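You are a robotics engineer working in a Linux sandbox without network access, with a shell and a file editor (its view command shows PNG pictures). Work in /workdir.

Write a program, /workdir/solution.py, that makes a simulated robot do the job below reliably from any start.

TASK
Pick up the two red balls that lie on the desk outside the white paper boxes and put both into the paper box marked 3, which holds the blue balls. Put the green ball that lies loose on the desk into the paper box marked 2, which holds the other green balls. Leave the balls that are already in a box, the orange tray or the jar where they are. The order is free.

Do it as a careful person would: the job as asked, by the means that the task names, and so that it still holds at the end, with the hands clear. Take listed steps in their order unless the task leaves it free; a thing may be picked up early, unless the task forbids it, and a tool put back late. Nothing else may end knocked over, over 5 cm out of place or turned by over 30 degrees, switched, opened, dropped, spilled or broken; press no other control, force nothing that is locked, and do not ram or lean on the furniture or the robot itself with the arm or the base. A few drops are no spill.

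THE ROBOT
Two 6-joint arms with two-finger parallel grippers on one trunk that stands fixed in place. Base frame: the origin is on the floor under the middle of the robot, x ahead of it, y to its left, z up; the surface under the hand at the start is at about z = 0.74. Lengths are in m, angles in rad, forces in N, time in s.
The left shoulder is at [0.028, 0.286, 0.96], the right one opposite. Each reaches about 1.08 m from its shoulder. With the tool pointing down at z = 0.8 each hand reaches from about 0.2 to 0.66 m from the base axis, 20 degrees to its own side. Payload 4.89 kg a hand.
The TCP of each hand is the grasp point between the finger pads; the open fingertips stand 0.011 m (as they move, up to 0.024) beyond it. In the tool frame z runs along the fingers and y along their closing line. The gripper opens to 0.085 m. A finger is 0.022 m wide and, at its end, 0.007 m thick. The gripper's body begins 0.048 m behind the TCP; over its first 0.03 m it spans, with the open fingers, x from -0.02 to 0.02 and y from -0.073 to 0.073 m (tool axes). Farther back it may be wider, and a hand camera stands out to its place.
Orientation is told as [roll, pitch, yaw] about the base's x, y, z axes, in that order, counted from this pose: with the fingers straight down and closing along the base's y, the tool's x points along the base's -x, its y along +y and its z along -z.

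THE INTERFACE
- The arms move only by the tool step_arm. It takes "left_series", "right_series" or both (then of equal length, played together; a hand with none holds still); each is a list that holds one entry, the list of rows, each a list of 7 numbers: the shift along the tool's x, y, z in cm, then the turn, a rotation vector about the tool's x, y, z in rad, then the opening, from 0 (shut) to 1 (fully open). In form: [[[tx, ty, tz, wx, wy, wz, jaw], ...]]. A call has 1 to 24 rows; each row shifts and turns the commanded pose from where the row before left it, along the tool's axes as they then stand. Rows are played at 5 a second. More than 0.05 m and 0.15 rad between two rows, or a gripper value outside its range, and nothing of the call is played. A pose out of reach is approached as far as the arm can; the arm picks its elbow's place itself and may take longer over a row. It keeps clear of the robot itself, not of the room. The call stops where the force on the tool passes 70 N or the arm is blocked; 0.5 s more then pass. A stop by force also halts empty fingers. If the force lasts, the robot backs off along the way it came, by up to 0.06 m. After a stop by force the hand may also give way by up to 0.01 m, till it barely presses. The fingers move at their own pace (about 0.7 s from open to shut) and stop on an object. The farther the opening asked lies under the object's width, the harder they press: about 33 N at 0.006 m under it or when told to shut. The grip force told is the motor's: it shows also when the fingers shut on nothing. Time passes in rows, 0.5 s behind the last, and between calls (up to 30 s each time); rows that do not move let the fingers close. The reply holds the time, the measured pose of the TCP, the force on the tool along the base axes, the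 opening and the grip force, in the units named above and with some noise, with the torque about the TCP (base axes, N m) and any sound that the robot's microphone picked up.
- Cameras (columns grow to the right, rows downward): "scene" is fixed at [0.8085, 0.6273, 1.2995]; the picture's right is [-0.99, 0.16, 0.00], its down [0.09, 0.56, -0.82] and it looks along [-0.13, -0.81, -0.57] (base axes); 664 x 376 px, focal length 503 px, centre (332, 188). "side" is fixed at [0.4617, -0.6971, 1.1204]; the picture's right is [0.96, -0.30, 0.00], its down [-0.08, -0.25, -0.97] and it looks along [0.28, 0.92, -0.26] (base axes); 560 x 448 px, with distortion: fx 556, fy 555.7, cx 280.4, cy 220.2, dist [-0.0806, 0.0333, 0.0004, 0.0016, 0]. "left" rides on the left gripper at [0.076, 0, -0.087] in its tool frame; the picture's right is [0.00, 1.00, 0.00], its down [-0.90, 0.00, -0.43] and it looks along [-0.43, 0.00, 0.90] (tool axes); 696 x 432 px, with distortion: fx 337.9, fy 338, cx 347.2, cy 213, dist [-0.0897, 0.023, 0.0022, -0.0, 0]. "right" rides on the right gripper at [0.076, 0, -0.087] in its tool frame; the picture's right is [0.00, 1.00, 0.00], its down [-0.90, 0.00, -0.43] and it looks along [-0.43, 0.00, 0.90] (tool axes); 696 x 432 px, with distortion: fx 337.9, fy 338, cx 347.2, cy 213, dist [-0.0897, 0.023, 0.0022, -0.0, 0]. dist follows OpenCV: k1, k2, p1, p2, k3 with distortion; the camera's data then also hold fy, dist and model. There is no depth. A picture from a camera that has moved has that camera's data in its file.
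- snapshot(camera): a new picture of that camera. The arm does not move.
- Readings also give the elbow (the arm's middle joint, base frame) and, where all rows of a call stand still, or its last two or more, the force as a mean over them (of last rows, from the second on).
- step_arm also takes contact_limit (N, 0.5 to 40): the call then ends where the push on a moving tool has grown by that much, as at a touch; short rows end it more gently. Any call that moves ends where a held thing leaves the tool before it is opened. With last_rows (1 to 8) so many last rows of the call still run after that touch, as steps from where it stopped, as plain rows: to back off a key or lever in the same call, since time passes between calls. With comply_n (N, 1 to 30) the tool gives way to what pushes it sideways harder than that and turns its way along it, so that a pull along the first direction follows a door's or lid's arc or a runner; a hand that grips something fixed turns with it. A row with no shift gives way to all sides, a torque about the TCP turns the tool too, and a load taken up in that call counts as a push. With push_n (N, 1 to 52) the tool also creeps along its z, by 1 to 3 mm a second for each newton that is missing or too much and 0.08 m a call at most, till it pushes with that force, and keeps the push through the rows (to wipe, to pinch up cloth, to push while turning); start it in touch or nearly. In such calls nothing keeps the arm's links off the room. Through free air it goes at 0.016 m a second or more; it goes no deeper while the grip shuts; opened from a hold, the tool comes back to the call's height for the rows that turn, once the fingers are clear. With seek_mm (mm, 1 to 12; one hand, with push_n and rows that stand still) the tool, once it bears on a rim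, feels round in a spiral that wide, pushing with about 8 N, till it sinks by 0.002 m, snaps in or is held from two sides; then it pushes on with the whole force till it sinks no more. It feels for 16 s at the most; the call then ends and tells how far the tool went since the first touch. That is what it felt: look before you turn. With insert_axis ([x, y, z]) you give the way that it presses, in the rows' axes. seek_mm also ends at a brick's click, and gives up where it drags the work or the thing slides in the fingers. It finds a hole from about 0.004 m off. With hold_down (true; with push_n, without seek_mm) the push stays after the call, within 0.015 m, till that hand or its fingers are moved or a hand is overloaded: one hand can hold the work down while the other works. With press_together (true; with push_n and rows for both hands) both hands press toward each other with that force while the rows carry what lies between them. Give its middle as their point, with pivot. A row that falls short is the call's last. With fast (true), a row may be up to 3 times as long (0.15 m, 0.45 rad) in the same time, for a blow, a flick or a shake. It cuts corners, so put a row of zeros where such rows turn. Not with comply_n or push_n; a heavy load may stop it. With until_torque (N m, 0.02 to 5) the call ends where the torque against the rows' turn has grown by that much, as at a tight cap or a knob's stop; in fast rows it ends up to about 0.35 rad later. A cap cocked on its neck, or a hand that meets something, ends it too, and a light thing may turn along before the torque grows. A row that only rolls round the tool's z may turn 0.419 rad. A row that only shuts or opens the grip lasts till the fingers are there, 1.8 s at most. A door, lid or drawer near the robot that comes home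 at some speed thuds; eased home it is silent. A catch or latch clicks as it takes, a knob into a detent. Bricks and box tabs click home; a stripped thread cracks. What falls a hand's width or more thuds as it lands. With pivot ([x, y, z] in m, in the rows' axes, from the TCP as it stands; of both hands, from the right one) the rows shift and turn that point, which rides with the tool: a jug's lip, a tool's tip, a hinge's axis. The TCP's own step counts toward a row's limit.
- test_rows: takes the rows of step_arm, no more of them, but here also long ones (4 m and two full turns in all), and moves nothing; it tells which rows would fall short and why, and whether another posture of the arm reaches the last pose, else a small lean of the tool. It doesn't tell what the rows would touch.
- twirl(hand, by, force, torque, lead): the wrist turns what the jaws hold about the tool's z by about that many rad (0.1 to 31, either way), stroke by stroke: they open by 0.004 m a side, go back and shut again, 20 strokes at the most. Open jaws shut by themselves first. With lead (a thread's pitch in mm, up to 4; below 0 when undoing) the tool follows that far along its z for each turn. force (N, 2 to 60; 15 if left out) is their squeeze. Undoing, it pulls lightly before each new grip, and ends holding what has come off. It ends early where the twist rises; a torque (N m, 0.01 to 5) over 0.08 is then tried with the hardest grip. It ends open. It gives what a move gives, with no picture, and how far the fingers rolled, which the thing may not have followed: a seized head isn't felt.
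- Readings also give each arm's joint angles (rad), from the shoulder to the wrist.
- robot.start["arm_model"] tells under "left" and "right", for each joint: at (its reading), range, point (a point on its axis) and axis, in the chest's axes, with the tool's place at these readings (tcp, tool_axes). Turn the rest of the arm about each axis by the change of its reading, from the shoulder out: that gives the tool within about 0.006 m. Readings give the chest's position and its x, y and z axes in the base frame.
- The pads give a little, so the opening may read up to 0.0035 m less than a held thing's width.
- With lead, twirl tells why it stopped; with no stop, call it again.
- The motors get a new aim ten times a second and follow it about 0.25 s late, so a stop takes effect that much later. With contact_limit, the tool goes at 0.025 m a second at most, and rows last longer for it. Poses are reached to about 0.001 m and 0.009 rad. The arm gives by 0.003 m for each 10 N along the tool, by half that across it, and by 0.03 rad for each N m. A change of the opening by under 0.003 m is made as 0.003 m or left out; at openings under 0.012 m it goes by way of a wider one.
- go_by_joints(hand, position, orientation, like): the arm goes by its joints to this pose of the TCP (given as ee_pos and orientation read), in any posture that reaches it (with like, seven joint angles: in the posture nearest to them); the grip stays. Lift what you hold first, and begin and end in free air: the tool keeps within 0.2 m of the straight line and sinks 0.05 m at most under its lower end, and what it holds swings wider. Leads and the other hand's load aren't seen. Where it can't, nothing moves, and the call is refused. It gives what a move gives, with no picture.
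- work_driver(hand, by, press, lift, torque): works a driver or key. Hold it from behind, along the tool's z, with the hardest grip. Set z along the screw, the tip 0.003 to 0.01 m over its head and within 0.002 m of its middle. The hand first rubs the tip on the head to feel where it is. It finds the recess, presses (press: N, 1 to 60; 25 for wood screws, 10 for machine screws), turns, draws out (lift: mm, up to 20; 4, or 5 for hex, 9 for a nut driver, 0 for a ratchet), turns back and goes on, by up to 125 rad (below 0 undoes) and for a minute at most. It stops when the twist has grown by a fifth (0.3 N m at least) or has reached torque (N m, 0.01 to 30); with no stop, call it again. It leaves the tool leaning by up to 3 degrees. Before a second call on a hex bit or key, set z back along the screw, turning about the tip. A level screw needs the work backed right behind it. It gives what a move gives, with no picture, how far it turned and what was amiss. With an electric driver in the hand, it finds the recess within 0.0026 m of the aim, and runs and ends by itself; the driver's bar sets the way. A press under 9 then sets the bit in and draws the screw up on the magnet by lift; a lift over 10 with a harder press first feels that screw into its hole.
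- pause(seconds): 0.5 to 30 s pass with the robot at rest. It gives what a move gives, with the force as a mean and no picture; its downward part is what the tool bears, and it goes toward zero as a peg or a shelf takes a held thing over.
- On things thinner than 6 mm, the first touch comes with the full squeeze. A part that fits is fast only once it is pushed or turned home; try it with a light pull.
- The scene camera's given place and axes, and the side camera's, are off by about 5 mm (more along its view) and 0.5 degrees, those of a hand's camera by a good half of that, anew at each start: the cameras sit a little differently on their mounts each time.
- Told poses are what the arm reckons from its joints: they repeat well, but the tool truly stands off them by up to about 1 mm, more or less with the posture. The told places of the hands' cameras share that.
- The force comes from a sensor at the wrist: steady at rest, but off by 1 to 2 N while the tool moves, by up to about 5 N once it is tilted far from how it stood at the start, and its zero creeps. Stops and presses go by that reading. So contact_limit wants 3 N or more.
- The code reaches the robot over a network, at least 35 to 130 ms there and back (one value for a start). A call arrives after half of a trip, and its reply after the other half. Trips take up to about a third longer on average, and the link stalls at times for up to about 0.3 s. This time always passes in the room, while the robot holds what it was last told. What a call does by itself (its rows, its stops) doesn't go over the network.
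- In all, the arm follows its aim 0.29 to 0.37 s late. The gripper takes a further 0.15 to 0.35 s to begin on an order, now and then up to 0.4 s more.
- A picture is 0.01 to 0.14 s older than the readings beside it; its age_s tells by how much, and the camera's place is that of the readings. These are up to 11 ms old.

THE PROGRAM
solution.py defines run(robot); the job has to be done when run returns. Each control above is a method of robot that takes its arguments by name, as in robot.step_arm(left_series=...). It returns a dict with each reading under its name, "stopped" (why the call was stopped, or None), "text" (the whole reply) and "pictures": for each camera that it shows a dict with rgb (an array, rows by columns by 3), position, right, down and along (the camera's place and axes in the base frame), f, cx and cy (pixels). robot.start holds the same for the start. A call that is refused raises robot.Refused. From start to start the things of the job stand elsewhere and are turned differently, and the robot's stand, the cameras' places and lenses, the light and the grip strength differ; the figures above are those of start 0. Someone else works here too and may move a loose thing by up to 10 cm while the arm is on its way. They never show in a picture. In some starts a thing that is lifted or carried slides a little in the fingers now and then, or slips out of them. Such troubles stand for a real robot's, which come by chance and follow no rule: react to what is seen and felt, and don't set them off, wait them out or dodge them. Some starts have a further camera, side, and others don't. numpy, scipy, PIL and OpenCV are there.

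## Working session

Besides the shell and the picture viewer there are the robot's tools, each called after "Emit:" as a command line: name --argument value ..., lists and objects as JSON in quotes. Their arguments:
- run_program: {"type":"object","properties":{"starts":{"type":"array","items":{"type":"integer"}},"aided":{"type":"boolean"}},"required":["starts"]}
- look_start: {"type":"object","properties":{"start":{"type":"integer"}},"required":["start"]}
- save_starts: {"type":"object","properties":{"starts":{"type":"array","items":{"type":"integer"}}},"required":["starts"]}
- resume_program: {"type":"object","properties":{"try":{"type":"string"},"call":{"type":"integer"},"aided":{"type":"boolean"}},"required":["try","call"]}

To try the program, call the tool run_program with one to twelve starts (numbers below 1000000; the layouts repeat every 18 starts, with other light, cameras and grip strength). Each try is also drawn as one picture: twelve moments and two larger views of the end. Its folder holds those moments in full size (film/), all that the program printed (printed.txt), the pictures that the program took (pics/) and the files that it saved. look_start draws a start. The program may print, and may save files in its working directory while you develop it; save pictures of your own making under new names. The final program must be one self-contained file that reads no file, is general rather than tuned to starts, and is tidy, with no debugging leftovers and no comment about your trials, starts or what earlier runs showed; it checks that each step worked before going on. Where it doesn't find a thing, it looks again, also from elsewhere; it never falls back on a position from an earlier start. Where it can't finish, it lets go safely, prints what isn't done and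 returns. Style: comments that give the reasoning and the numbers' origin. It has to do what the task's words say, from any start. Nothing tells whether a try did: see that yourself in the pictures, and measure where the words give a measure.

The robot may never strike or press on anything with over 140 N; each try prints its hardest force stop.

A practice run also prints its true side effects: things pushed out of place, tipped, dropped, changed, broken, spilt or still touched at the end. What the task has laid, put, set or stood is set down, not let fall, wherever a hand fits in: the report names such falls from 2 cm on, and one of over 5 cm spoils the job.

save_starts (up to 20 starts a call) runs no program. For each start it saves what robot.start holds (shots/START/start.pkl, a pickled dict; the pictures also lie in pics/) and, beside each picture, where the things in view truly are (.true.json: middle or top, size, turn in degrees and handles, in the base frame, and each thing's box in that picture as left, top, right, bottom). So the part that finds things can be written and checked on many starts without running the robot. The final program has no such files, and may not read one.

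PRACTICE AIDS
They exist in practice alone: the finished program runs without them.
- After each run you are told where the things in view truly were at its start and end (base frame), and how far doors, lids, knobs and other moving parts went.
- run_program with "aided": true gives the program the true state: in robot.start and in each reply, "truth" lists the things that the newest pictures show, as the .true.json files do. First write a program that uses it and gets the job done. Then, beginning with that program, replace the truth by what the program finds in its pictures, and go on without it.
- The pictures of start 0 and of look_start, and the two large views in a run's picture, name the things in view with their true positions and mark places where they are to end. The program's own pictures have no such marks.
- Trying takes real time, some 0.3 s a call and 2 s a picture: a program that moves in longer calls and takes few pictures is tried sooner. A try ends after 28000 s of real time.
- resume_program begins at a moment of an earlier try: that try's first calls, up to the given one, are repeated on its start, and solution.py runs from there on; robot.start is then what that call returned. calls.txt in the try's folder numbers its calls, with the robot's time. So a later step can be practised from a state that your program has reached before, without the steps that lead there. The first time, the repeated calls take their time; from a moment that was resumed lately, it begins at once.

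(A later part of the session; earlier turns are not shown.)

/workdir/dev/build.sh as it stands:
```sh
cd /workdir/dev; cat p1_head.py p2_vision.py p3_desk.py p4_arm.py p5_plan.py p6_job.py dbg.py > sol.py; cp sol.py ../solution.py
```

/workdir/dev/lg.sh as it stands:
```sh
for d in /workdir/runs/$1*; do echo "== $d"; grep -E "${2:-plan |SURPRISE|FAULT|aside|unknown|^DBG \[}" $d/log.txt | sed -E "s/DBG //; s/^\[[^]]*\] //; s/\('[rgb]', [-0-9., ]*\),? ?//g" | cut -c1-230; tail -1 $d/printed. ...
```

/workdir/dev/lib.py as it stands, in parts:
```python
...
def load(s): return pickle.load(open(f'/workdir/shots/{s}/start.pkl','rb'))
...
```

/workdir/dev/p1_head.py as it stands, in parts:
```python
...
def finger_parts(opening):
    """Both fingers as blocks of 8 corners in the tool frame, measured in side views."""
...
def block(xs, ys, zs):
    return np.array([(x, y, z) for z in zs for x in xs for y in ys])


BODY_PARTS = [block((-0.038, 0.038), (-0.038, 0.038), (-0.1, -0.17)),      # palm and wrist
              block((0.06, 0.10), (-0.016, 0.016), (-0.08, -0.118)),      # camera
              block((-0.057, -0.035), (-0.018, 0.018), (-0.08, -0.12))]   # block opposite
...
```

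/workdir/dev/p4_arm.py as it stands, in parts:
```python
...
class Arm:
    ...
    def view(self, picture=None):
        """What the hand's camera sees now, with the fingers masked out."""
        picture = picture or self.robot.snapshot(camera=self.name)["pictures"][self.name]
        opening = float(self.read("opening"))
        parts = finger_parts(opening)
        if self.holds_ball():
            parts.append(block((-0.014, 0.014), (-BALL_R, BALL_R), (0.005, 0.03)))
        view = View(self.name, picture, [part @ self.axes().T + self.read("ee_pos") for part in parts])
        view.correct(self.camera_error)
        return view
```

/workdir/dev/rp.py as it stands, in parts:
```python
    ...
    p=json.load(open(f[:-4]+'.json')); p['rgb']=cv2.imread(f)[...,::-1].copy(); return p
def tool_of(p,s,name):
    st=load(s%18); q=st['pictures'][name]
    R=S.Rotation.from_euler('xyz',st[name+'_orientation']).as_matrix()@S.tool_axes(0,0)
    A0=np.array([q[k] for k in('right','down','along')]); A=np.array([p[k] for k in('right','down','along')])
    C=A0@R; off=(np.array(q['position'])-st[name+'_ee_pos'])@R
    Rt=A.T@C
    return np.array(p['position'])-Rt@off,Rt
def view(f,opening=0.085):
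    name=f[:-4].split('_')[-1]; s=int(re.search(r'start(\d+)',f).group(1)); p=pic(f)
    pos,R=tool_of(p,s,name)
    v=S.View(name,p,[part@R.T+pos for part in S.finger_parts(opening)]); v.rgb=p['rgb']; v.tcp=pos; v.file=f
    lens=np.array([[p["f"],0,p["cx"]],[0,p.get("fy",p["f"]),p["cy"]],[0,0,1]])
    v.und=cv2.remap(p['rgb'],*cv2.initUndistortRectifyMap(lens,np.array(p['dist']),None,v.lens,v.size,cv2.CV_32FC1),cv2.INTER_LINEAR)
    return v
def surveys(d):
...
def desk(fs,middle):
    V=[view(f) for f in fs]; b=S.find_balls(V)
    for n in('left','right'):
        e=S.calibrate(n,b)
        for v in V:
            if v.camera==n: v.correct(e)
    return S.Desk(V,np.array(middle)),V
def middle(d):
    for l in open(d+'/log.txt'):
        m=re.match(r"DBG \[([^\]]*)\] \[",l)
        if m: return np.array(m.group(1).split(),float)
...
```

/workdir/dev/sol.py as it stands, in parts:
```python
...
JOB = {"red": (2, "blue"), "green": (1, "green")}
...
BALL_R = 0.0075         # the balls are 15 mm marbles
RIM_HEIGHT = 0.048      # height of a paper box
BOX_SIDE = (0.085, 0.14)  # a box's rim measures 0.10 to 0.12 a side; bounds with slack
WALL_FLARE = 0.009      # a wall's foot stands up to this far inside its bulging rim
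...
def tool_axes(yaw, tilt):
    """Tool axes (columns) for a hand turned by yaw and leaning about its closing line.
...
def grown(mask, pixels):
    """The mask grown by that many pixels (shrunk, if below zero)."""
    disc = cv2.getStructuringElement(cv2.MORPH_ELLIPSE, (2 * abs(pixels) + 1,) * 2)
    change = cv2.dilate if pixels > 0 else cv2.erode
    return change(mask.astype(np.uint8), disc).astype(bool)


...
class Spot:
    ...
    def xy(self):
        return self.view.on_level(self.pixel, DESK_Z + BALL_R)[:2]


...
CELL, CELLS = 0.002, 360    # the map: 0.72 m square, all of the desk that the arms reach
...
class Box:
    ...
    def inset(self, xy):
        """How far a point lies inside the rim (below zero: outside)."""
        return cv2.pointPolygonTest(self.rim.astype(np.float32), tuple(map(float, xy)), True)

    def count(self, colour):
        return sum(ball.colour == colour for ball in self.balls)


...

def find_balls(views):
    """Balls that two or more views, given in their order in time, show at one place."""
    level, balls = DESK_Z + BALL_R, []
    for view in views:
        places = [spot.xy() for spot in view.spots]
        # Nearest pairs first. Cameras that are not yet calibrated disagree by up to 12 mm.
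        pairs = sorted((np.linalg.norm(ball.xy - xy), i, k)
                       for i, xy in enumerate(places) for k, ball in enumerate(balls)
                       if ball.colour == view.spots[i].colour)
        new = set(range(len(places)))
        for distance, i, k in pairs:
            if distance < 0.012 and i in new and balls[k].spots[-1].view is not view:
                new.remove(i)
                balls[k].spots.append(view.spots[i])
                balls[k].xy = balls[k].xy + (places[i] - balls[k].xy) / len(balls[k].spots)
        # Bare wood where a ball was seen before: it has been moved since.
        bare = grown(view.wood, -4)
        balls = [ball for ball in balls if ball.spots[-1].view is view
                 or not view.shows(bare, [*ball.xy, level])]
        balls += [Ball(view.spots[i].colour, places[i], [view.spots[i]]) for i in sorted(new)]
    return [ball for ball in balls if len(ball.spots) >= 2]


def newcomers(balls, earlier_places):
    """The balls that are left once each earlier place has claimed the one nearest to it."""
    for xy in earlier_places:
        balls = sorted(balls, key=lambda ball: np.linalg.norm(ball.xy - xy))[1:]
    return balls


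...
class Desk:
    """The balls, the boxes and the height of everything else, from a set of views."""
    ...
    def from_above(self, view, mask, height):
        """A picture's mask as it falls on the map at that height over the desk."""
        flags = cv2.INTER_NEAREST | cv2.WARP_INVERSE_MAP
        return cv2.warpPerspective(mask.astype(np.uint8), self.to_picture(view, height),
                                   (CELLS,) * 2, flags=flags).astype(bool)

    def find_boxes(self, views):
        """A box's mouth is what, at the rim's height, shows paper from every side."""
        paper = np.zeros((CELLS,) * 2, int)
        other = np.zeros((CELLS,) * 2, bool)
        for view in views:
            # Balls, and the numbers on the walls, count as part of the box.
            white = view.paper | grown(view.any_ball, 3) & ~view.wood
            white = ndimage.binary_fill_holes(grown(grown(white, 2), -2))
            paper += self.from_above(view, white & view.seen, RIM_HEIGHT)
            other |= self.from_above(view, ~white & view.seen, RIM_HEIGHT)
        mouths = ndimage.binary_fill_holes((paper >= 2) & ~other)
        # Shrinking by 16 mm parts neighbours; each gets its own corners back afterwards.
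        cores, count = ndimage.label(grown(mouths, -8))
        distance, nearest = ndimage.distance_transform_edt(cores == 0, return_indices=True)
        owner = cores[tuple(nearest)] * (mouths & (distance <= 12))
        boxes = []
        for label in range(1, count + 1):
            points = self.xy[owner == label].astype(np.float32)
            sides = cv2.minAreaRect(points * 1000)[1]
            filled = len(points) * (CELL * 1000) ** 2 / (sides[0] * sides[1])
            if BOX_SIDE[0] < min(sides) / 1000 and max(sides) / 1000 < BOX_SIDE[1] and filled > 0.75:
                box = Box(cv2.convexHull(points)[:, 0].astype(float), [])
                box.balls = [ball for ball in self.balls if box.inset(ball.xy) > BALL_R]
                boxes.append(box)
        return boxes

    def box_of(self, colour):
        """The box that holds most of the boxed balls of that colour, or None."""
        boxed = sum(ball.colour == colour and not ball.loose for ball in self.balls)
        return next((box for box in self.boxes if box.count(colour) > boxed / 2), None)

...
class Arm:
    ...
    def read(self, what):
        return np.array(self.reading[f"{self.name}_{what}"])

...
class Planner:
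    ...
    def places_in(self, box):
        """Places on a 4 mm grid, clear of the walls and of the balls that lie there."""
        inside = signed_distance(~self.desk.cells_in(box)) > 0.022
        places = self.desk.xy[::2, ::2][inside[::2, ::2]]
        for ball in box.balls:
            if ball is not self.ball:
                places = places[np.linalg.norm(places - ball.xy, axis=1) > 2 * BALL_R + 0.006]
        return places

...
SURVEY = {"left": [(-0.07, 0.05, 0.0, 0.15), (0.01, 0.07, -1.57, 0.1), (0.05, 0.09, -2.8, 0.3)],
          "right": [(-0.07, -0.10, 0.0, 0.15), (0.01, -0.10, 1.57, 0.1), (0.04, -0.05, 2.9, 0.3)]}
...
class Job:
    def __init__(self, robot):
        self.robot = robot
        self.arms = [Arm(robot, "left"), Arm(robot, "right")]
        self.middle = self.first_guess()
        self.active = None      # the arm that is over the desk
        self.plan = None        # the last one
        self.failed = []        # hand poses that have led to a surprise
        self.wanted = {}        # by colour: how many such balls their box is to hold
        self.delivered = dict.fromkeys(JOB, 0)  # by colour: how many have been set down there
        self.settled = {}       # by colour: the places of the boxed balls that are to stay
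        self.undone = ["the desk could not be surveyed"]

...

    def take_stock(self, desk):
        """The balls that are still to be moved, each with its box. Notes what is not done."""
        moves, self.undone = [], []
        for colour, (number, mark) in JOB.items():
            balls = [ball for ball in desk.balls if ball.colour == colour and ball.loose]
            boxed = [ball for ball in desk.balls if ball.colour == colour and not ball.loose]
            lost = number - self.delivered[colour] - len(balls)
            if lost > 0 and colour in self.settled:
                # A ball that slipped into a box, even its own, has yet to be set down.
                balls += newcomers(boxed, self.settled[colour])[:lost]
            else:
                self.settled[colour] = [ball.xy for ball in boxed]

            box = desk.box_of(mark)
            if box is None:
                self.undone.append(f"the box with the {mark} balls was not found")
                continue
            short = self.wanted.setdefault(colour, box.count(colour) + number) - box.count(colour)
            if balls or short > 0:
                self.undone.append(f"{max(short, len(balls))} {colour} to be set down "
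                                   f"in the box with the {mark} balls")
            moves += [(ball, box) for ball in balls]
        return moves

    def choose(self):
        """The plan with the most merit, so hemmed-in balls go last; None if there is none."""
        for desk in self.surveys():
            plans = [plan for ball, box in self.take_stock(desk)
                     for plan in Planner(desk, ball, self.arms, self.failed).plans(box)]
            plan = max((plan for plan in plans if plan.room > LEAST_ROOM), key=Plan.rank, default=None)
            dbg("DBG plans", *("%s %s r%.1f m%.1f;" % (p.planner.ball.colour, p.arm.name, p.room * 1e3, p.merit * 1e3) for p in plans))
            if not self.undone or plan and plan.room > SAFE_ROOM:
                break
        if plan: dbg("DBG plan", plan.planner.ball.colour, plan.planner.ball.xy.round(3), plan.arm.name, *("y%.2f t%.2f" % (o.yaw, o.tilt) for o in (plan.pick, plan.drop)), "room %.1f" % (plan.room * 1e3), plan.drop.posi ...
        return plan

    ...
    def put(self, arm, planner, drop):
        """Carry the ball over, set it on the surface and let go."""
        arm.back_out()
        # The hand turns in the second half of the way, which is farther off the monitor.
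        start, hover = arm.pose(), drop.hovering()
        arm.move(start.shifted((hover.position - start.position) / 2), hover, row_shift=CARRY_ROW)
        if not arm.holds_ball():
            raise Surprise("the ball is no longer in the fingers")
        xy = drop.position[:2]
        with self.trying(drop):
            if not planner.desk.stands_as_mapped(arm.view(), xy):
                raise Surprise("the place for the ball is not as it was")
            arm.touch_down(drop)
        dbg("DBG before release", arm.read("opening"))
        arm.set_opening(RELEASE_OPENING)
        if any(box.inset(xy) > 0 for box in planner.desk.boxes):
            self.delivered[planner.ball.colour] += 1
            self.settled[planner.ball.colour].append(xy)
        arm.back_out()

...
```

```bash
cd /workdir/dev; sh build.sh; sh lg.sh 009_start5 | cut -c1-150 | sed -n 3,60p | grep -v "^\[" ; sh lg.sh 009_start14 | head -12 | cut -c1-150; cat > t7.py <<'E'
from rp import *
import sys
d=glob.glob('/workdir/runs/'+sys.argv[1])[0]
D,V=desk(surveys(d)[int(sys.argv[2])],middle(d))
ims=[]
for v in V:
    im=v.und[...,::-1].copy()
    ims.append(cv2.resize(im,None,fx=.6,fy=.6))
paper=np.zeros((S.CELLS,)*2,int); other=np.zeros((S.CELLS,)*2,bool)
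for view in V:
    white = view.paper | S.grown(view.any_ball, 3) & ~view.wood
    white = S.ndimage.binary_fill_holes(S.grown(S.grown(white, 2), -2))
    paper += D.from_above(view, white & view.seen, S.RIM_HEIGHT)
    other |= D.from_above(view, ~white & view.seen, S.RIM_HEIGHT)
m=np.dstack([((paper>=2)&~other)*255,paper*40,other*60]).astype(np.uint8)
m=cv2.resize(m,(518,518),interpolation=cv2.INTER_NEAREST)
cv2.imwrite('a.png',np.hstack([np.vstack([np.hstack([ims[0],ims[1]]),np.hstack([ims[3],ims[4]])]),m]))
print(len(D.boxes))
E
python3 t7.py 009_start14 1
```

```text
plan green [ 0.805 -0.052] left y-1.97 t0.00 y-1.96 t0.00 room 7.2 [0.672 0.01  0.765]
FAULT box
FAULT box by [0.0279 0.0012]
unknown ball [('red', array([ 0.845, -0.104])), ('green', array([0.698, 0.033]))]
SURPRISE the place for the ball is not as it was
aside Pose(position=array([ 0.73150543, -0.06160216,  0.76546521]), yaw=np.float64(-1.1529748944454075), tilt=np.float64(0.0)) 0.012
SURPRISE the place for the ball is not as it was
aside Pose(position=array([ 0.77950543, -0.03760216,  0.76546521]), yaw=np.float64(-1.1069771641098591), tilt=np.float64(0.0)) 0.012
SURPRISE the place for the ball is not as it was
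aside Pose(position=array([ 0.76750543, -0.09760216,  0.76546521]), yaw=np.float64(-1.1643131900753438), tilt=np.float64(0.0)) 0.012
plan green [ 0.767 -0.096] right y1.34 t0.00 y1.39 t0.00 room 7.0 [0.696 0.01  0.765]
FAULT ball
FAULT ball to [ 0.8275 -0.0676]
SURPRISE the green ball is not seen where it was
plan green [ 0.827 -0.065] right y1.47 t0.00 y1.39 t0.00 room 7.0 [0.696 0.01  0.765]
FAULT into
FAULT dropped at [0.6961 0.0104 0.849 ] 0
SURPRISE injected slip
plan red [ 0.844 -0.102] left y-0.80 t-0.18 y-0.86 t0.00 room 6.2 [0.848 0.058 0.765]
FAULT none
plan red [ 0.928 -0.116] right y0.55 t-0.06 y-0.77 t0.00 room 2.7 [0.816 0.098 0.765]
FAULT ball
FAULT ball to [ 0.8715 -0.0616]
SURPRISE the red ball is not seen where it was
plan red [ 0.871 -0.061] left y-0.75 t-0.18 y-0.73 t0.00 room 3.5 [0.816 0.098 0.765]
FAULT box
FAULT box by [-0.0134  0.0155]
SURPRISE the place for the ball is not as it was
aside Pose(position=array([ 0.83950543, -0.03760216,  0.76546521]), yaw=np.float64(-0.7820450175538526), tilt=np.float64(0.0)) 0.012
plan red [ 0.838 -0.035] left y2.38 t0.00 y2.40 t0.00 room 4.7 [0.804 0.106 0.765]
FAULT into
FAULT dropped at [0.8036 0.1066 0.8491] 0
SURPRISE injected slip
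plan green [ 0.719 -0.005] right y2.43 t0.00 y1.39 t0.00 room -3.0 [0.696 0.01  0.765]
FAULT None
plan red [0.806 0.048] left y1.86 t0.00 y1.91 t0.00 room -4.7 [0.816 0.094 0.765]
FAULT None
SURPRISE the left hand did not get there: stopped in row 10 (left hand): the force on the tool changed by as much as was asked; the commanded pose now
plan red [0.806 0.048] left y2.46 t0.00 y2.03 t0.00 room -4.7 [0.816 0.094 0.765]
FAULT None
== /workdir/runs/009_start14
[('rL', 0.8681, -0.0646), ('gL', 0.8332, -0.0566), ('rL', 0.9452, -0.1212)] ['r', 'gg', 'bb', '']
plan green [ 0.833 -0.057] right y0.16 t0.00 y1.13 t0.00 room 7.2 [0.721 0.008 0.765]
FAULT box
FAULT box by [-0.0061 -0.0533]
SURPRISE things near the ball are not as they were
[('rL', 0.8679, -0.0644), ('rL', 0.9445, -0.1212), ('gL', 0.8331, -0.0563), ] ['bb', '']
plan red [ 0.868 -0.064] left y-0.64 t-0.18 y-0.85 t0.00 room 5.3 [0.901 0.06  0.765]
FAULT ball
FAULT ball to [0.8225 0.0241]
SURPRISE the red ball is not seen where it was
[('rL', 0.8235, 0.0262), ('gL', 0.8332, -0.0563), ('rL', 0.9448, -0.1211)] ['bb', '']
2
```

View /workdir/dev/a.png

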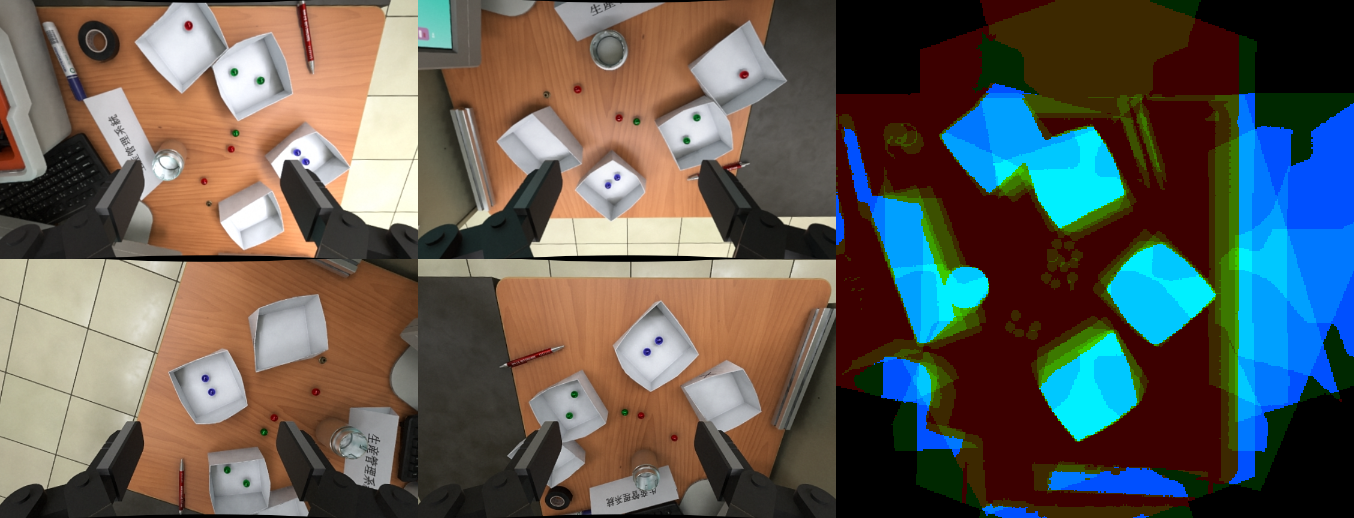

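```bash
cd /workdir/dev; cp sol.py sol_old.py
python3 - <<'E'
def sub(f,a,b):
    s=open(f).read(); assert s.count(a)==1,(f,a,s.count(a)); open(f,'w').write(s.replace(a,b))
s=open('p3_desk.py').read()
i=s.index('        # Shrinking by 16 mm parts'); j=s.index('    def box_of')
s=s[:i]+'''        boxes = []
        for fit, middle, side, turn in find_squares(mouths):
            # The square parts a box from what it touches; the walls bulge by 6 mm.
            own = mouths & (square_size(self.xy - self.xy[middle], turn) < side + 0.012)
            box = Box(cv2.convexHull(self.xy[own].astype(np.float32))[:, 0].astype(float), [])
            box.balls = [ball for ball in self.balls if box.inset(ball.xy) > BALL_R]
            if box.balls or fit > 0.82:     # an empty one has to stand free to be believed
                boxes.append(box)
        return boxes

'''+s[j:]
s=s.replace('''def find_balls(views):''','''def square_size(offsets, turn):
    """The side of the turned square whose outline passes through each offset from its middle."""
    cos, sin = np.cos(turn), np.sin(turn)
    return 2 * np.abs(offsets @ np.array([[cos, -sin], [sin, cos]])).max(axis=-1)


def find_squares(mask):
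    """Box-sized squares in a mask of the map, best first: fit, middle cell, side, turn.

    The fit is the share of the square that is filled, less half the filled share of a
    10 mm band round it: about 0.9 for a lone box, 0.8 where one side touches a neighbour,
    0.5 within a wide white thing such as the floor.
    """
    offsets = CELL * (np.indices((101, 101)).transpose(1, 2, 0) - 50)
    shapes = [(side, turn) for side in BOX_SIDES for turn in np.arange(0, np.pi / 2, 0.08)]
    fits = []
    for side, turn in shapes:
        size = square_size(offsets, turn)
        inside, band = size < side, (size >= side) & (size < side + 0.02)
        fits.append(cv2.filter2D(mask.astype(np.float32), -1, inside / inside.sum() - band / band.sum() / 2))
    fit, shape = np.max(fits, axis=0), np.argmax(fits, axis=0)
    while fit.max() > 0.7:
        middle = np.unravel_index(fit.argmax(), fit.shape)
        yield fit[middle], middle, *shapes[shape[middle]]
        cv2.circle(fit, (int(middle[1]), int(middle[0])), round(0.08 / CELL), 0, -1)


def find_balls(views):''')
open('p3_desk.py','w').write(s)
sub('p1_head.py',"BOX_SIDE = (0.085, 0.14)  # a box's rim measures 0.10 to 0.12 a side; bounds with slack","BOX_SIDES = (0.1, 0.105, 0.11, 0.115, 0.12)     # what a box's rim may measure")
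s=open('p6_job.py').read()
i=s.index('    def take_stock'); j=s.index('    def choose')
s=s[:i]+'''    def take_stock(self, desk):
        """The balls that are still to be moved, each with its box. Notes what is not done."""
        moves, self.undone = [], []
        for colour, (number, mark) in JOB.items():
            box = desk.box_of(mark)
            if box is None:
                self.undone.append(f"the box with the {mark} balls was not found")
                continue
            short = self.wanted.setdefault(colour, box.count(colour) + number) - box.count(colour)
            outside = [ball for ball in desk.balls if ball.colour == colour and ball not in box.balls]
            balls = [ball for ball in outside if ball.loose]
            boxed = [ball for ball in outside if not ball.loose]
            if len(balls) < short and colour in self.residents:
                # A ball is missing: it may have slipped into another box.
                balls += newcomers(boxed, self.residents[colour])[:short - len(balls)]
            else:
                self.residents[colour] = [ball.xy for ball in boxed]
            if balls or short > 0:
                self.undone.append(f"{max(short, len(balls))} {colour} still to go "
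                                   f"into the box with the {mark} balls")
            moves += [(ball, box) for ball in balls]
        return moves

'''+s[j:]
open('p6_job.py','w').write(s)
sub('p6_job.py','''        self.delivered = dict.fromkeys(JOB, 0)  # by colour: how many have been set down there
        self.settled = {}       # by colour: the places of the boxed balls that are to stay
''','''        self.residents = {}     # by colour: the places of such balls in the other boxes
''')
sub('p6_job.py','''        if any(box.inset(xy) > 0 for box in planner.desk.boxes):
            self.delivered[planner.ball.colour] += 1
            self.settled[planner.ball.colour].append(xy)
''','')
sub('p5_plan.py','''            if ball is not self.ball:
                places = places[''','''            places = places[''')
E
sh build.sh
cat > t10.py <<'E'
from rp import *
import sol_old as O, sys
from multiprocessing import Pool
def one(a):
    d,k=a
    sv=surveys(d)
    if k>=len(sv): return ''
    D,V=desk(sv[k],middle(d)); Do=O.Desk(V,middle(d))
    fits=[]
    fs=S.find_squares
    def spy(m):
        for r in fs(m): fits.append('%.2f/%.0f'%(r[0],r[2]*1e3)); yield r
    S.find_squares=spy; D.find_boxes(V); S.find_squares=fs
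    out=[]
    for b in D.boxes:
        o=[x for x in Do.boxes if x.inset(b.rim.mean(axis=0))>0]
        out.append(''.join(x.colour[0] for x in b.balls)+(':%.0f,%.0f'%(1e3*min(o[0].inset(p) for p in b.rim),1e3*min(b.inset(p) for p in o[0].rim)) if o else ':new'))
    return ' '.join([d[-11:],str(k),*fits,'|',*out,'old',str(len(Do.boxes))])
J=[(d,0) for d in sorted(glob.glob('/workdir/runs/00[67]*'))]+[(d,k) for d in sorted(glob.glob('/workdir/runs/009*')) for k in (1,7)]
print('\n'.join(Pool(4).map(one,J)))
E
nproc; python3 t10.py
```

```text
2
/006_start1 0 0.92/110 0.88/110 0.87/110 0.83/105 | gg:-0,-0 bb:-5,-2 :-0,-8 r:new old 3
006_start10 0 0.92/115 0.91/115 0.87/105 0.87/110 0.70/100 | gg:-0,-0 bb:-0,-0 r:-0,-17 :-0,-13 old 4
006_start11 0 0.91/115 0.91/115 0.87/105 0.86/105 0.72/100 | bb:-0,-0 gg:-0,-0 :-0,-21 r:-0,-13 old 4
006_start15 0 0.92/115 0.90/115 0.88/105 0.78/105 0.73/120 | gg:-0,-0 bb:-1,-0 r:-2,-21 old 4
/006_start7 0 0.92/115 0.91/115 0.86/105 0.85/105 0.72/100 | gg:-0,-0 bb:-0,-0 :-0,-20 r:-0,-12 old 4
/006_start9 0 0.92/115 0.91/115 0.87/105 0.87/110 0.72/100 0.71/115 | gg:-0,-0 bb:-0,-0 r:-0,-13 :-0,-12 old 4
007_start38 0 0.92/115 0.89/115 0.81/115 0.75/120 0.72/100 | gg:-0,-0 bb:-16,-0 old 3
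007_start39 0 0.92/115 0.91/115 0.87/105 0.81/110 0.73/120 0.72/100 | gg:-0,-0 bb:-0,-0 r:-0,-19 old 4
007_start40 0 0.92/115 0.92/115 0.87/110 0.86/105 0.71/100 0.70/105 | bb:-0,-0 gg:-0,-0 :-0,-12 r:-0,-19 old 4
007_start41 0 0.92/115 0.91/110 0.86/110 0.86/105 0.72/100 0.71/100 | bb:-0,-0 gg:-0,-0 r:-5,-8 :-16,-10 old 4
007_start42 0 0.92/115 0.92/115 0.87/105 0.86/110 0.73/100 0.72/100 | gg:-0,-0 bb:-0,-0 r:-0,-21 :-0,-11 old 4
007_start44 0 0.91/115 0.91/115 0.87/105 0.86/105 0.72/100 0.71/115 | bb:-6,-0 gg:-0,-0 r:-0,-13 :-0,-21 old 4
007_start48 0 0.92/115 0.92/115 0.87/105 0.87/115 0.70/100 | gg:-0,-0 bb:-0,-0 r:-0,-19 :-0,-5 old 4
007_start49 0 0.92/115 0.91/115 0.86/105 0.86/110 0.72/100 | bb:-1,-0 gg:-0,-0 r:-0,-22 :-0,-14 old 4
007_start50 0 0.92/115 0.92/115 0.86/105 0.86/105 0.72/100 0.71/100 | bb:-0,-0 gg:-0,-0 :-0,-21 r:new old 3
007_start52 0 0.92/115 0.91/115 0.88/110 0.72/120 0.70/110 | gg:-0,-0 bb:-0,-0 r:-8,-5 old 3
009_start10 1 0.92/115 0.91/115 0.87/110 0.87/105 0.71/100 | bb:-0,-0 gg:-0,-0 :-0,-12 r:-0,-19 old 4
009_start10 7 0.91/115 0.91/115 0.87/110 0.87/105 | ggg:-0,-0 rrbb:-22,-0 :-0,-12 r:-0,-20 old 4
009_start14 1 0.92/115 0.87/115 0.85/105 0.81/110 0.72/100 0.71/100 | bb:-0,-0 gg:new :-0,-20 r:new old 2
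009_start14 7 0.91/115 0.87/115 0.86/105 0.81/105 0.72/100 0.71/100 | rbb:-0,-0 gg:new :-0,-23 r:new old 2
/009_start2 1 0.92/115 0.90/115 0.87/110 0.85/105 0.72/110 0.72/100 | bb:-0,-0 gg:-17,-0 :-0,-11 r:-4,-19 old 4
/009_start2 7 0.91/115 0.90/115 0.87/110 0.85/105 0.72/110 0.72/100 | rrbb:-0,-0 ggg:-18,-0 :-0,-13 r:-6,-18 old 4
/009_start5 1 0.92/110 0.92/115 0.88/105 0.86/105 0.72/100 | gg:-0,-0 bb:-0,-0 r:-0,-13 :-0,-20 old 4
/009_start5 7 0.92/110 0.91/115 0.88/105 0.86/105 0.71/100 | ggg:-0,-1 rrbb:-0,-0 r:-0,-13 :-0,-20 old 4
```

```bash
cd /workdir/dev; cat > t11.py <<'E'
from rp import *
import sol_old as O, sys
ims=[]
for d,k in [('007_start38',0),('009_start10',7),('009_start2',1),('009_start14',1),('007_start50',0),('007_start41',0)]:
    d='/workdir/runs/'+d
    D,V=desk(surveys(d)[k],middle(d)); Do=O.Desk(V,middle(d))
    M=[]; fs=S.find_squares
    def spy(m): M.append(m); return fs(m)
    S.find_squares=spy; D.find_boxes(V); S.find_squares=fs
    im=cv2.resize(np.dstack([M[0]*110]*3).astype(np.uint8),None,fx=2,fy=2,interpolation=cv2.INTER_NEAREST)
    for DD,c in((Do,(0,255,0)),(D,(0,0,255))):
        for b in DD.boxes: cv2.polylines(im,[((b.rim-D.origin)/S.CELL*2+.5).round().astype(np.int32)[:,::-1].copy()],True,c,1)
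    ims.append(im[110:660,130:600])
cv2.imwrite('a.png',np.vstack([np.hstack(ims[:3]),np.hstack(ims[3:])]))
E
python3 t11.py
```

```text
(no output)
```

View /workdir/dev/a.png

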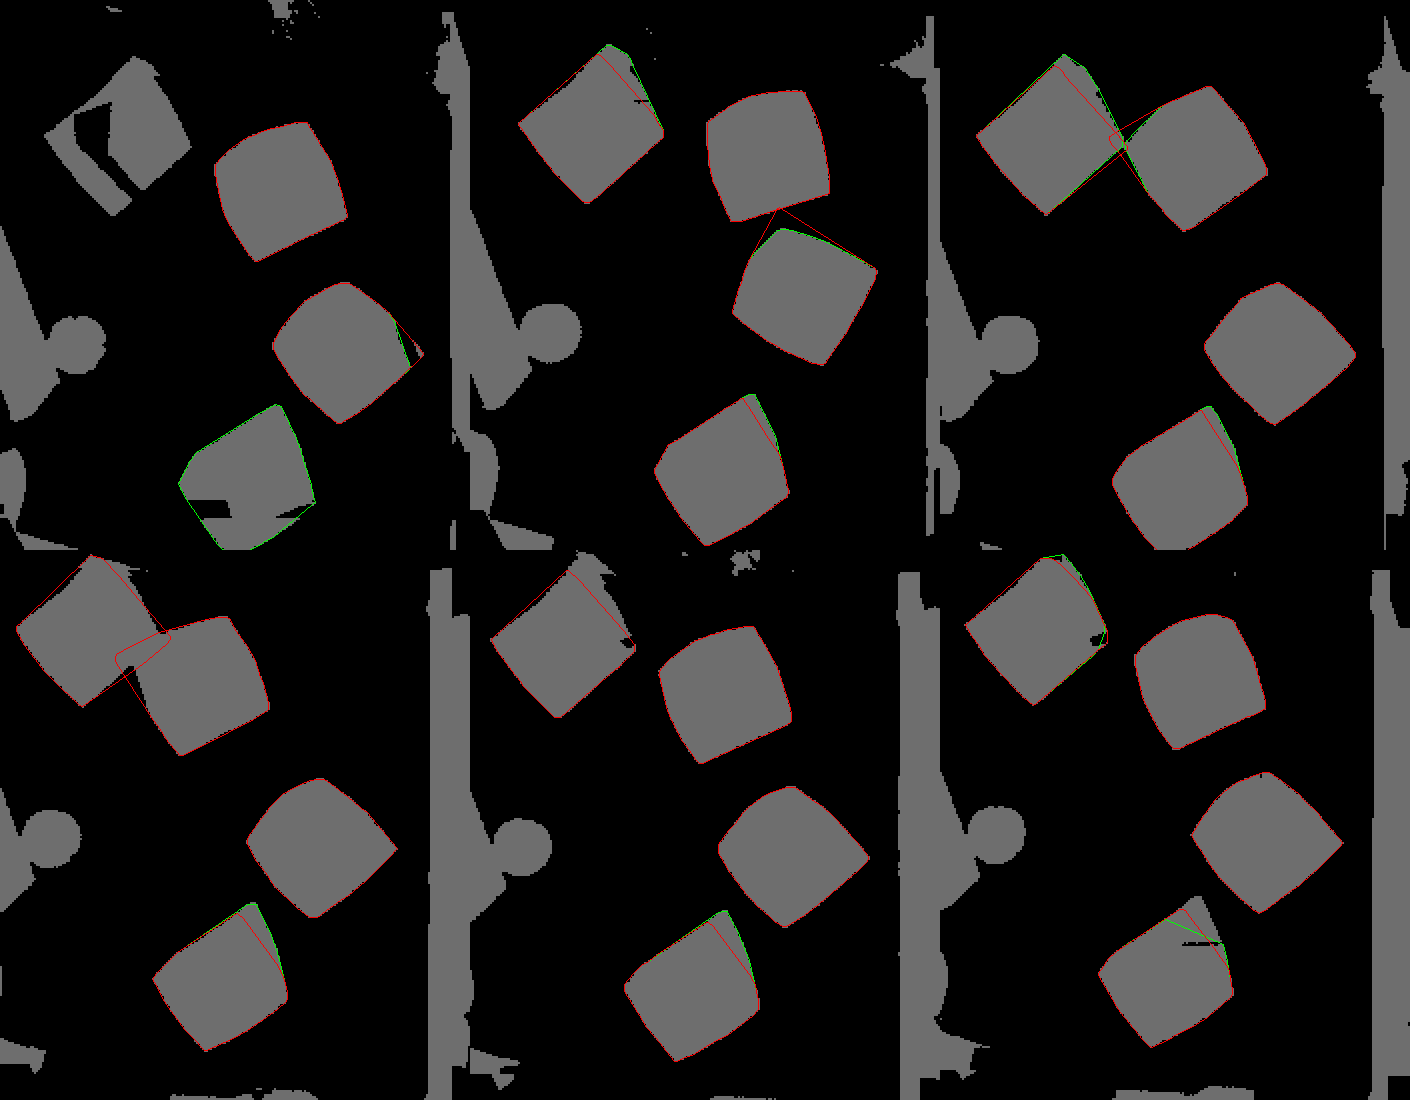

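```bash
cd /workdir/dev; cat > t7.py <<'E'
from rp import *
import sys
d=glob.glob('/workdir/runs/'+sys.argv[1])[0]
D,V=desk(surveys(d)[int(sys.argv[2])],middle(d))
ims=[]
for v in V:
    im=v.und[...,::-1].copy()
    for m,c in((v.paper,(255,255,0)),(v.wood,(0,200,0))):
        cs,_=cv2.findContours(m.astype(np.uint8),cv2.RETR_LIST,cv2.CHAIN_APPROX_NONE); cv2.drawContours(im,cs,-1,c,1)
    ims.append(cv2.resize(im,None,fx=.72,fy=.72,interpolation=cv2.INTER_AREA))
cv2.imwrite('a.png',np.vstack([np.hstack(ims[:3]),np.hstack(ims[3:])]))
E
python3 t7.py 007_start38 0
```

```text
(no output)
```

View /workdir/dev/a.png

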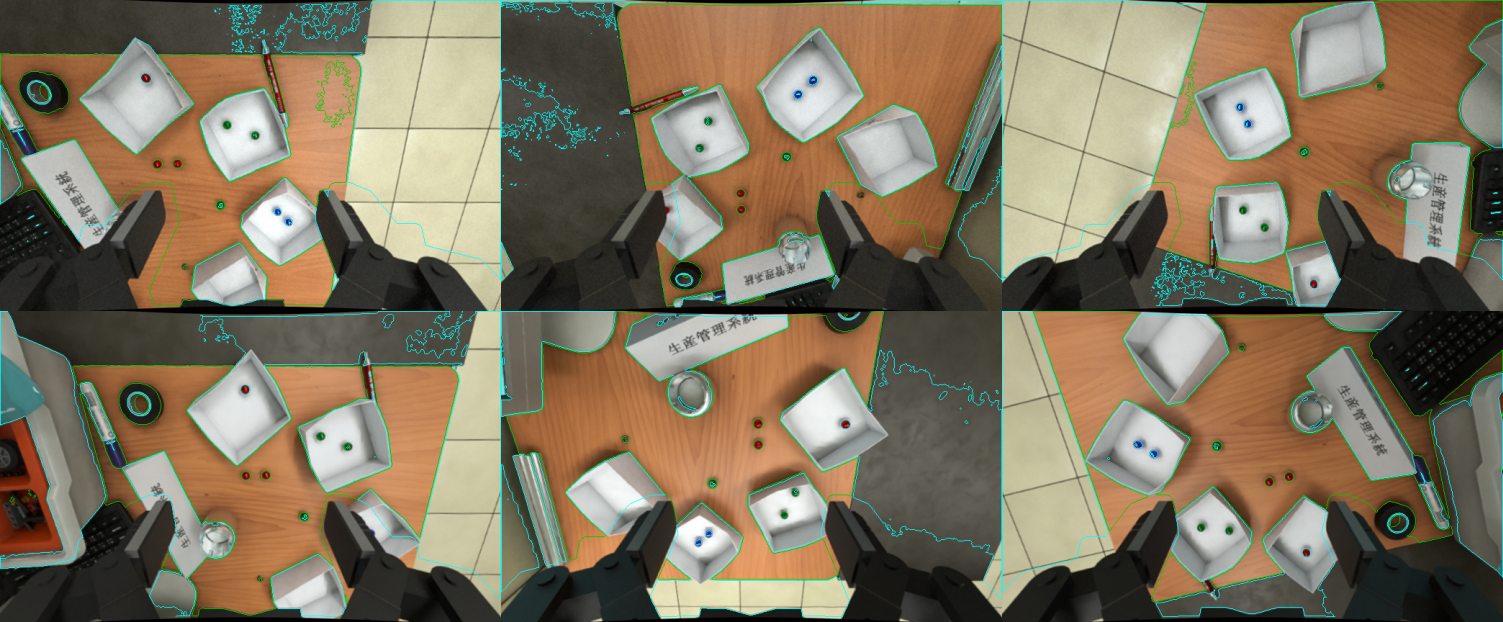

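```bash
cd /workdir/dev
python3 - <<'E'
def sub(f,a,b):
    s=open(f).read(); assert s.count(a)==1,(f,a,s.count(a)); open(f,'w').write(s.replace(a,b))
s=open('p3_desk.py').read()
i=s.index('def square_size'); j=s.index('def find_balls')
s=s[:i]+s[j:]
i=s.index('        boxes = []\n        for fit'); j=s.index('    def box_of')
s=s[:i]+'''        # Shrinking by 40 mm parts boxes that touch; their corners lie within 64 mm of that.
        cores, count = ndimage.label(grown(mouths, -20))
        distance, nearest = ndimage.distance_transform_edt(cores == 0, return_indices=True)
        owner = cores[tuple(nearest)] * (mouths & (distance <= 32))
        boxes = []
        for label in range(1, count + 1):
            own = owner == label
            own &= grown(grown(own, -8), 12)    # without slivers of the white things around
            outline = cv2.convexHull(self.xy[own].astype(np.float32))
            sides = np.array(cv2.minAreaRect(outline * 1000)[1]) / 1000
            if sides.max() < MAX_BOX_SIDE and own.sum() * CELL ** 2 > 0.7 * sides.prod():
                box = Box(outline[:, 0].astype(float), [])
                box.balls = [ball for ball in self.balls if box.inset(ball.xy) > BALL_R]
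                boxes.append(box)
        return boxes

'''+s[j:]
open('p3_desk.py','w').write(s)
sub('p1_head.py',"BOX_SIDES = (0.1, 0.105, 0.11, 0.115, 0.12)     # what a box's rim may measure","MAX_BOX_SIDE = 0.15     # the rims are uneven, and 0.10 to 0.13 a side")
sub('p1_head.py','''BODY_PARTS = [block((-0.038, 0.038), (-0.038, 0.038), (-0.1, -0.17)),      # palm and wrist
''','''PALM = block((-0.02, 0.02), (-0.04, 0.04), (-0.048, -0.078))              # as told
BODY_PARTS = [block((-0.038, 0.038), (-0.038, 0.038), (-0.1, -0.17)),     # wrist
''')
sub('p4_arm.py','''        opening = float(self.read("opening"))
        parts = finger_parts(opening)
''','''        parts = finger_parts(float(self.read("opening"))) + [PALM]
''')
sub('rp.py',"for part in S.finger_parts(opening)]","for part in S.finger_parts(opening)+[S.PALM]]")
sub('rp.py',"def tool_of(p,s,name):\n    st=load(s%18); q=st['pictures'][name]","def tool_of(p,s,name,f):\n    st=load(s%18); q=json.load(open(os.path.dirname(f)+'/000_'+name+'.json'))")
sub('rp.py',"tool_of(p,s,name)\n","tool_of(p,s,name,f)\n")
sub('rp.py',"    Rt=A.T@C\n","    assert np.linalg.norm(off-[.076,0,-.087])<.03,off\n    Rt=A.T@C\n")
E
sh build.sh
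cat > t11.py <<'E'
from rp import *
import sys
ims=[]
for d,k in [('007_start38',0),('009_start10',7),('009_start2',1),('009_start14',1),('007_start50',0),('007_start41',0)]:
    d='/workdir/runs/'+d
    D,V=desk(surveys(d)[k],middle(d))
    im=cv2.resize(np.dstack([D.height*2000]*3).astype(np.uint8),None,fx=2,fy=2,interpolation=cv2.INTER_NEAREST)
    for b in D.boxes: cv2.polylines(im,[((b.rim-D.origin)/S.CELL*2+.5).round().astype(np.int32)[:,::-1].copy()],True,(0,0,255),1)
    ims.append(cv2.resize(im[90:680,130:620],None,fx=.75,fy=.75,interpolation=cv2.INTER_AREA))
cv2.imwrite('a.png',np.vstack([np.hstack(ims[:3]),np.hstack(ims[3:])]))
E
python3 t11.py
```

```text
Traceback (most recent call last):
  File "/workdir/dev/t11.py", line 6, in <module>
    D,V=desk(surveys(d)[k],middle(d))
        ~~~~^^^^^^^^^^^^^^^^^^^^^^^^^
  File "/workdir/dev/rp.py", line 33, in desk
    V=[view(f) for f in fs]; b=S.find_balls(V)
       ~~~~^^^
  File "/workdir/dev/rp.py", line 18, in view
    pos,R=tool_of(p,s,name,f)
          ~~~~~~~^^^^^^^^^^^^
  File "/workdir/dev/rp.py", line 13, in tool_of
    assert np.linalg.norm(off-[.076,0,-.087])<.03,off
           ^^^^^^^^^^^^^^^^^^^^^^^^^^^^^^^^^^^^^^
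AssertionError: [ 0.11883356 -0.0812     -0.13333793]
```

View /workdir/dev/a.png

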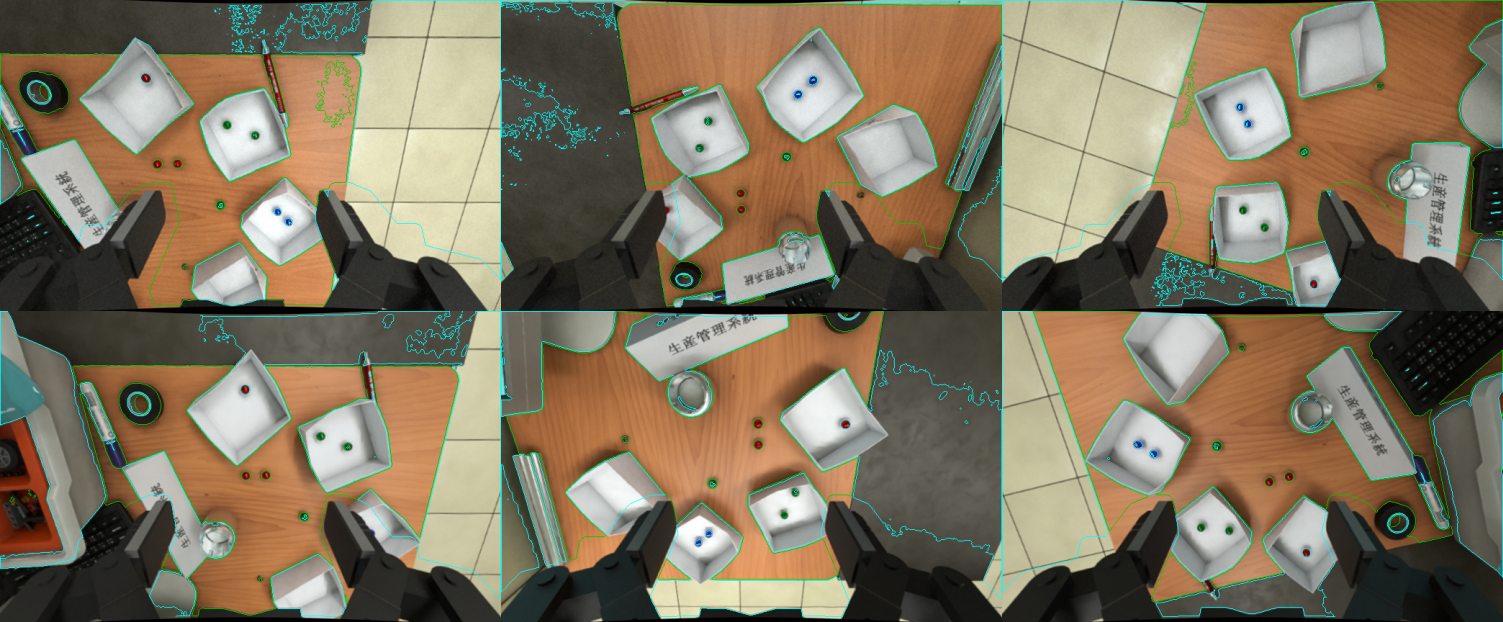

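```bash
cd /workdir/dev
python3 - <<'E'
s=open('rp.py').read()
i=s.index('def tool_of'); j=s.index('def view(')
s=s[:i]+'''def tool_of(p,s,name,f):
    d=os.path.dirname(os.path.dirname(f))
    q=json.load(open(sorted(glob.glob(d+'/pics/*_'+name+'.json'))[1]))
    dx,dy,yaw,tilt=S.SURVEY[name][0]; R=S.tool_axes(yaw,tilt); tcp=np.r_[middle(d)+(dx,dy),S.SURVEY_Z]
    A0=np.array([q[k] for k in('right','down','along')]); A=np.array([p[k] for k in('right','down','along')])
    C=A0@R; off=(np.array(q['position'])-tcp)@R
    assert np.linalg.norm(off-[.076,0,-.087])<.03,off
    Rt=A.T@C
    return np.array(p['position'])-Rt@off,Rt
'''+s[j:]
open('rp.py','w').write(s)
E
python3 t11.py
```

```text
(no output)
```

View /workdir/dev/a.png

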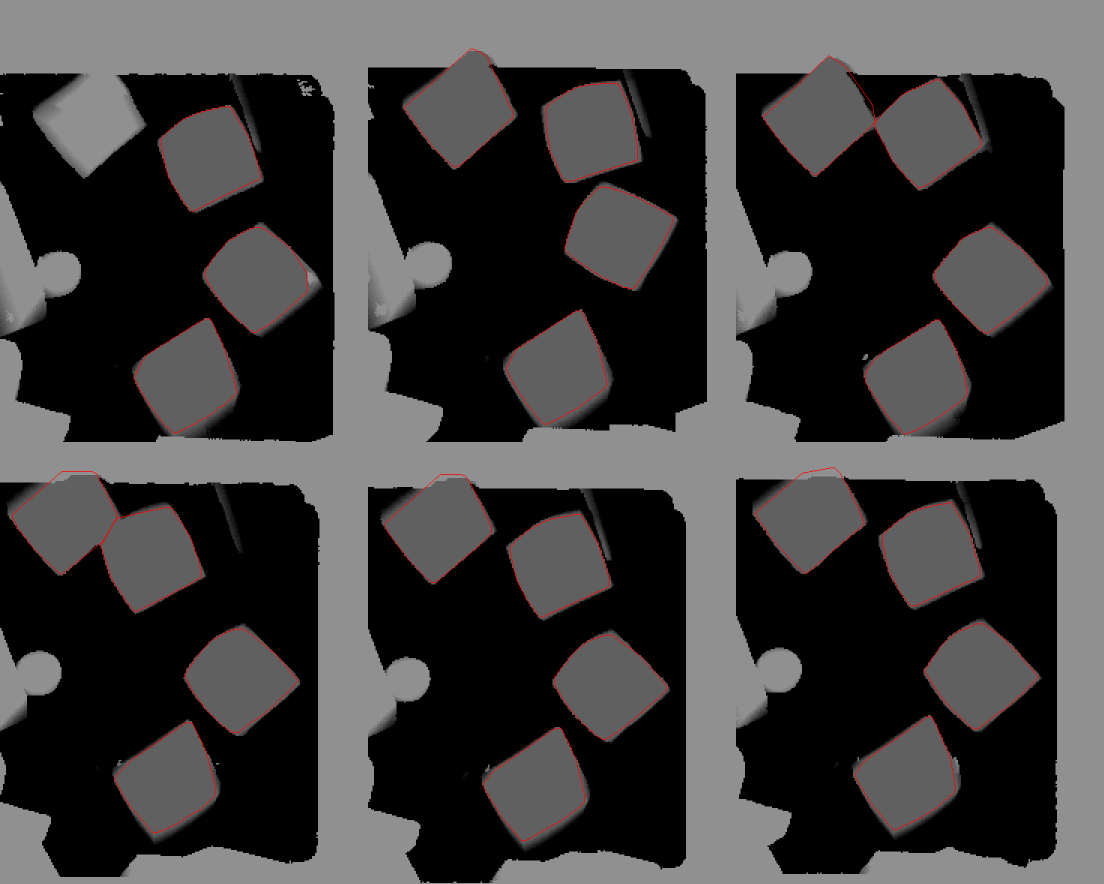

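```bash
cd /workdir/dev; cat > t12.py <<'E'
from rp import *
import sys
ims=[]
for d,k in (('007_start38',1),('007_start38',3),('007_start38',5),('007_start41',1),('007_start42',4),('007_start48',1)):
    d='/workdir/runs/'+d
    v=view(surveys(d)[0][k]); im=np.clip(v.und[...,::-1].astype(float)**0.7*5.3,0,255).astype(np.uint8)
    cs,_=cv2.findContours(v.seen.astype(np.uint8),cv2.RETR_LIST,cv2.CHAIN_APPROX_NONE); cv2.drawContours(im,cs,-1,(0,255,255),1)
    ims.append(im[200:])
cv2.imwrite('a.png',np.hstack([np.vstack(ims[:3]),np.vstack(ims[3:])]))
E
python3 t12.py
```

```text
(no output)
```

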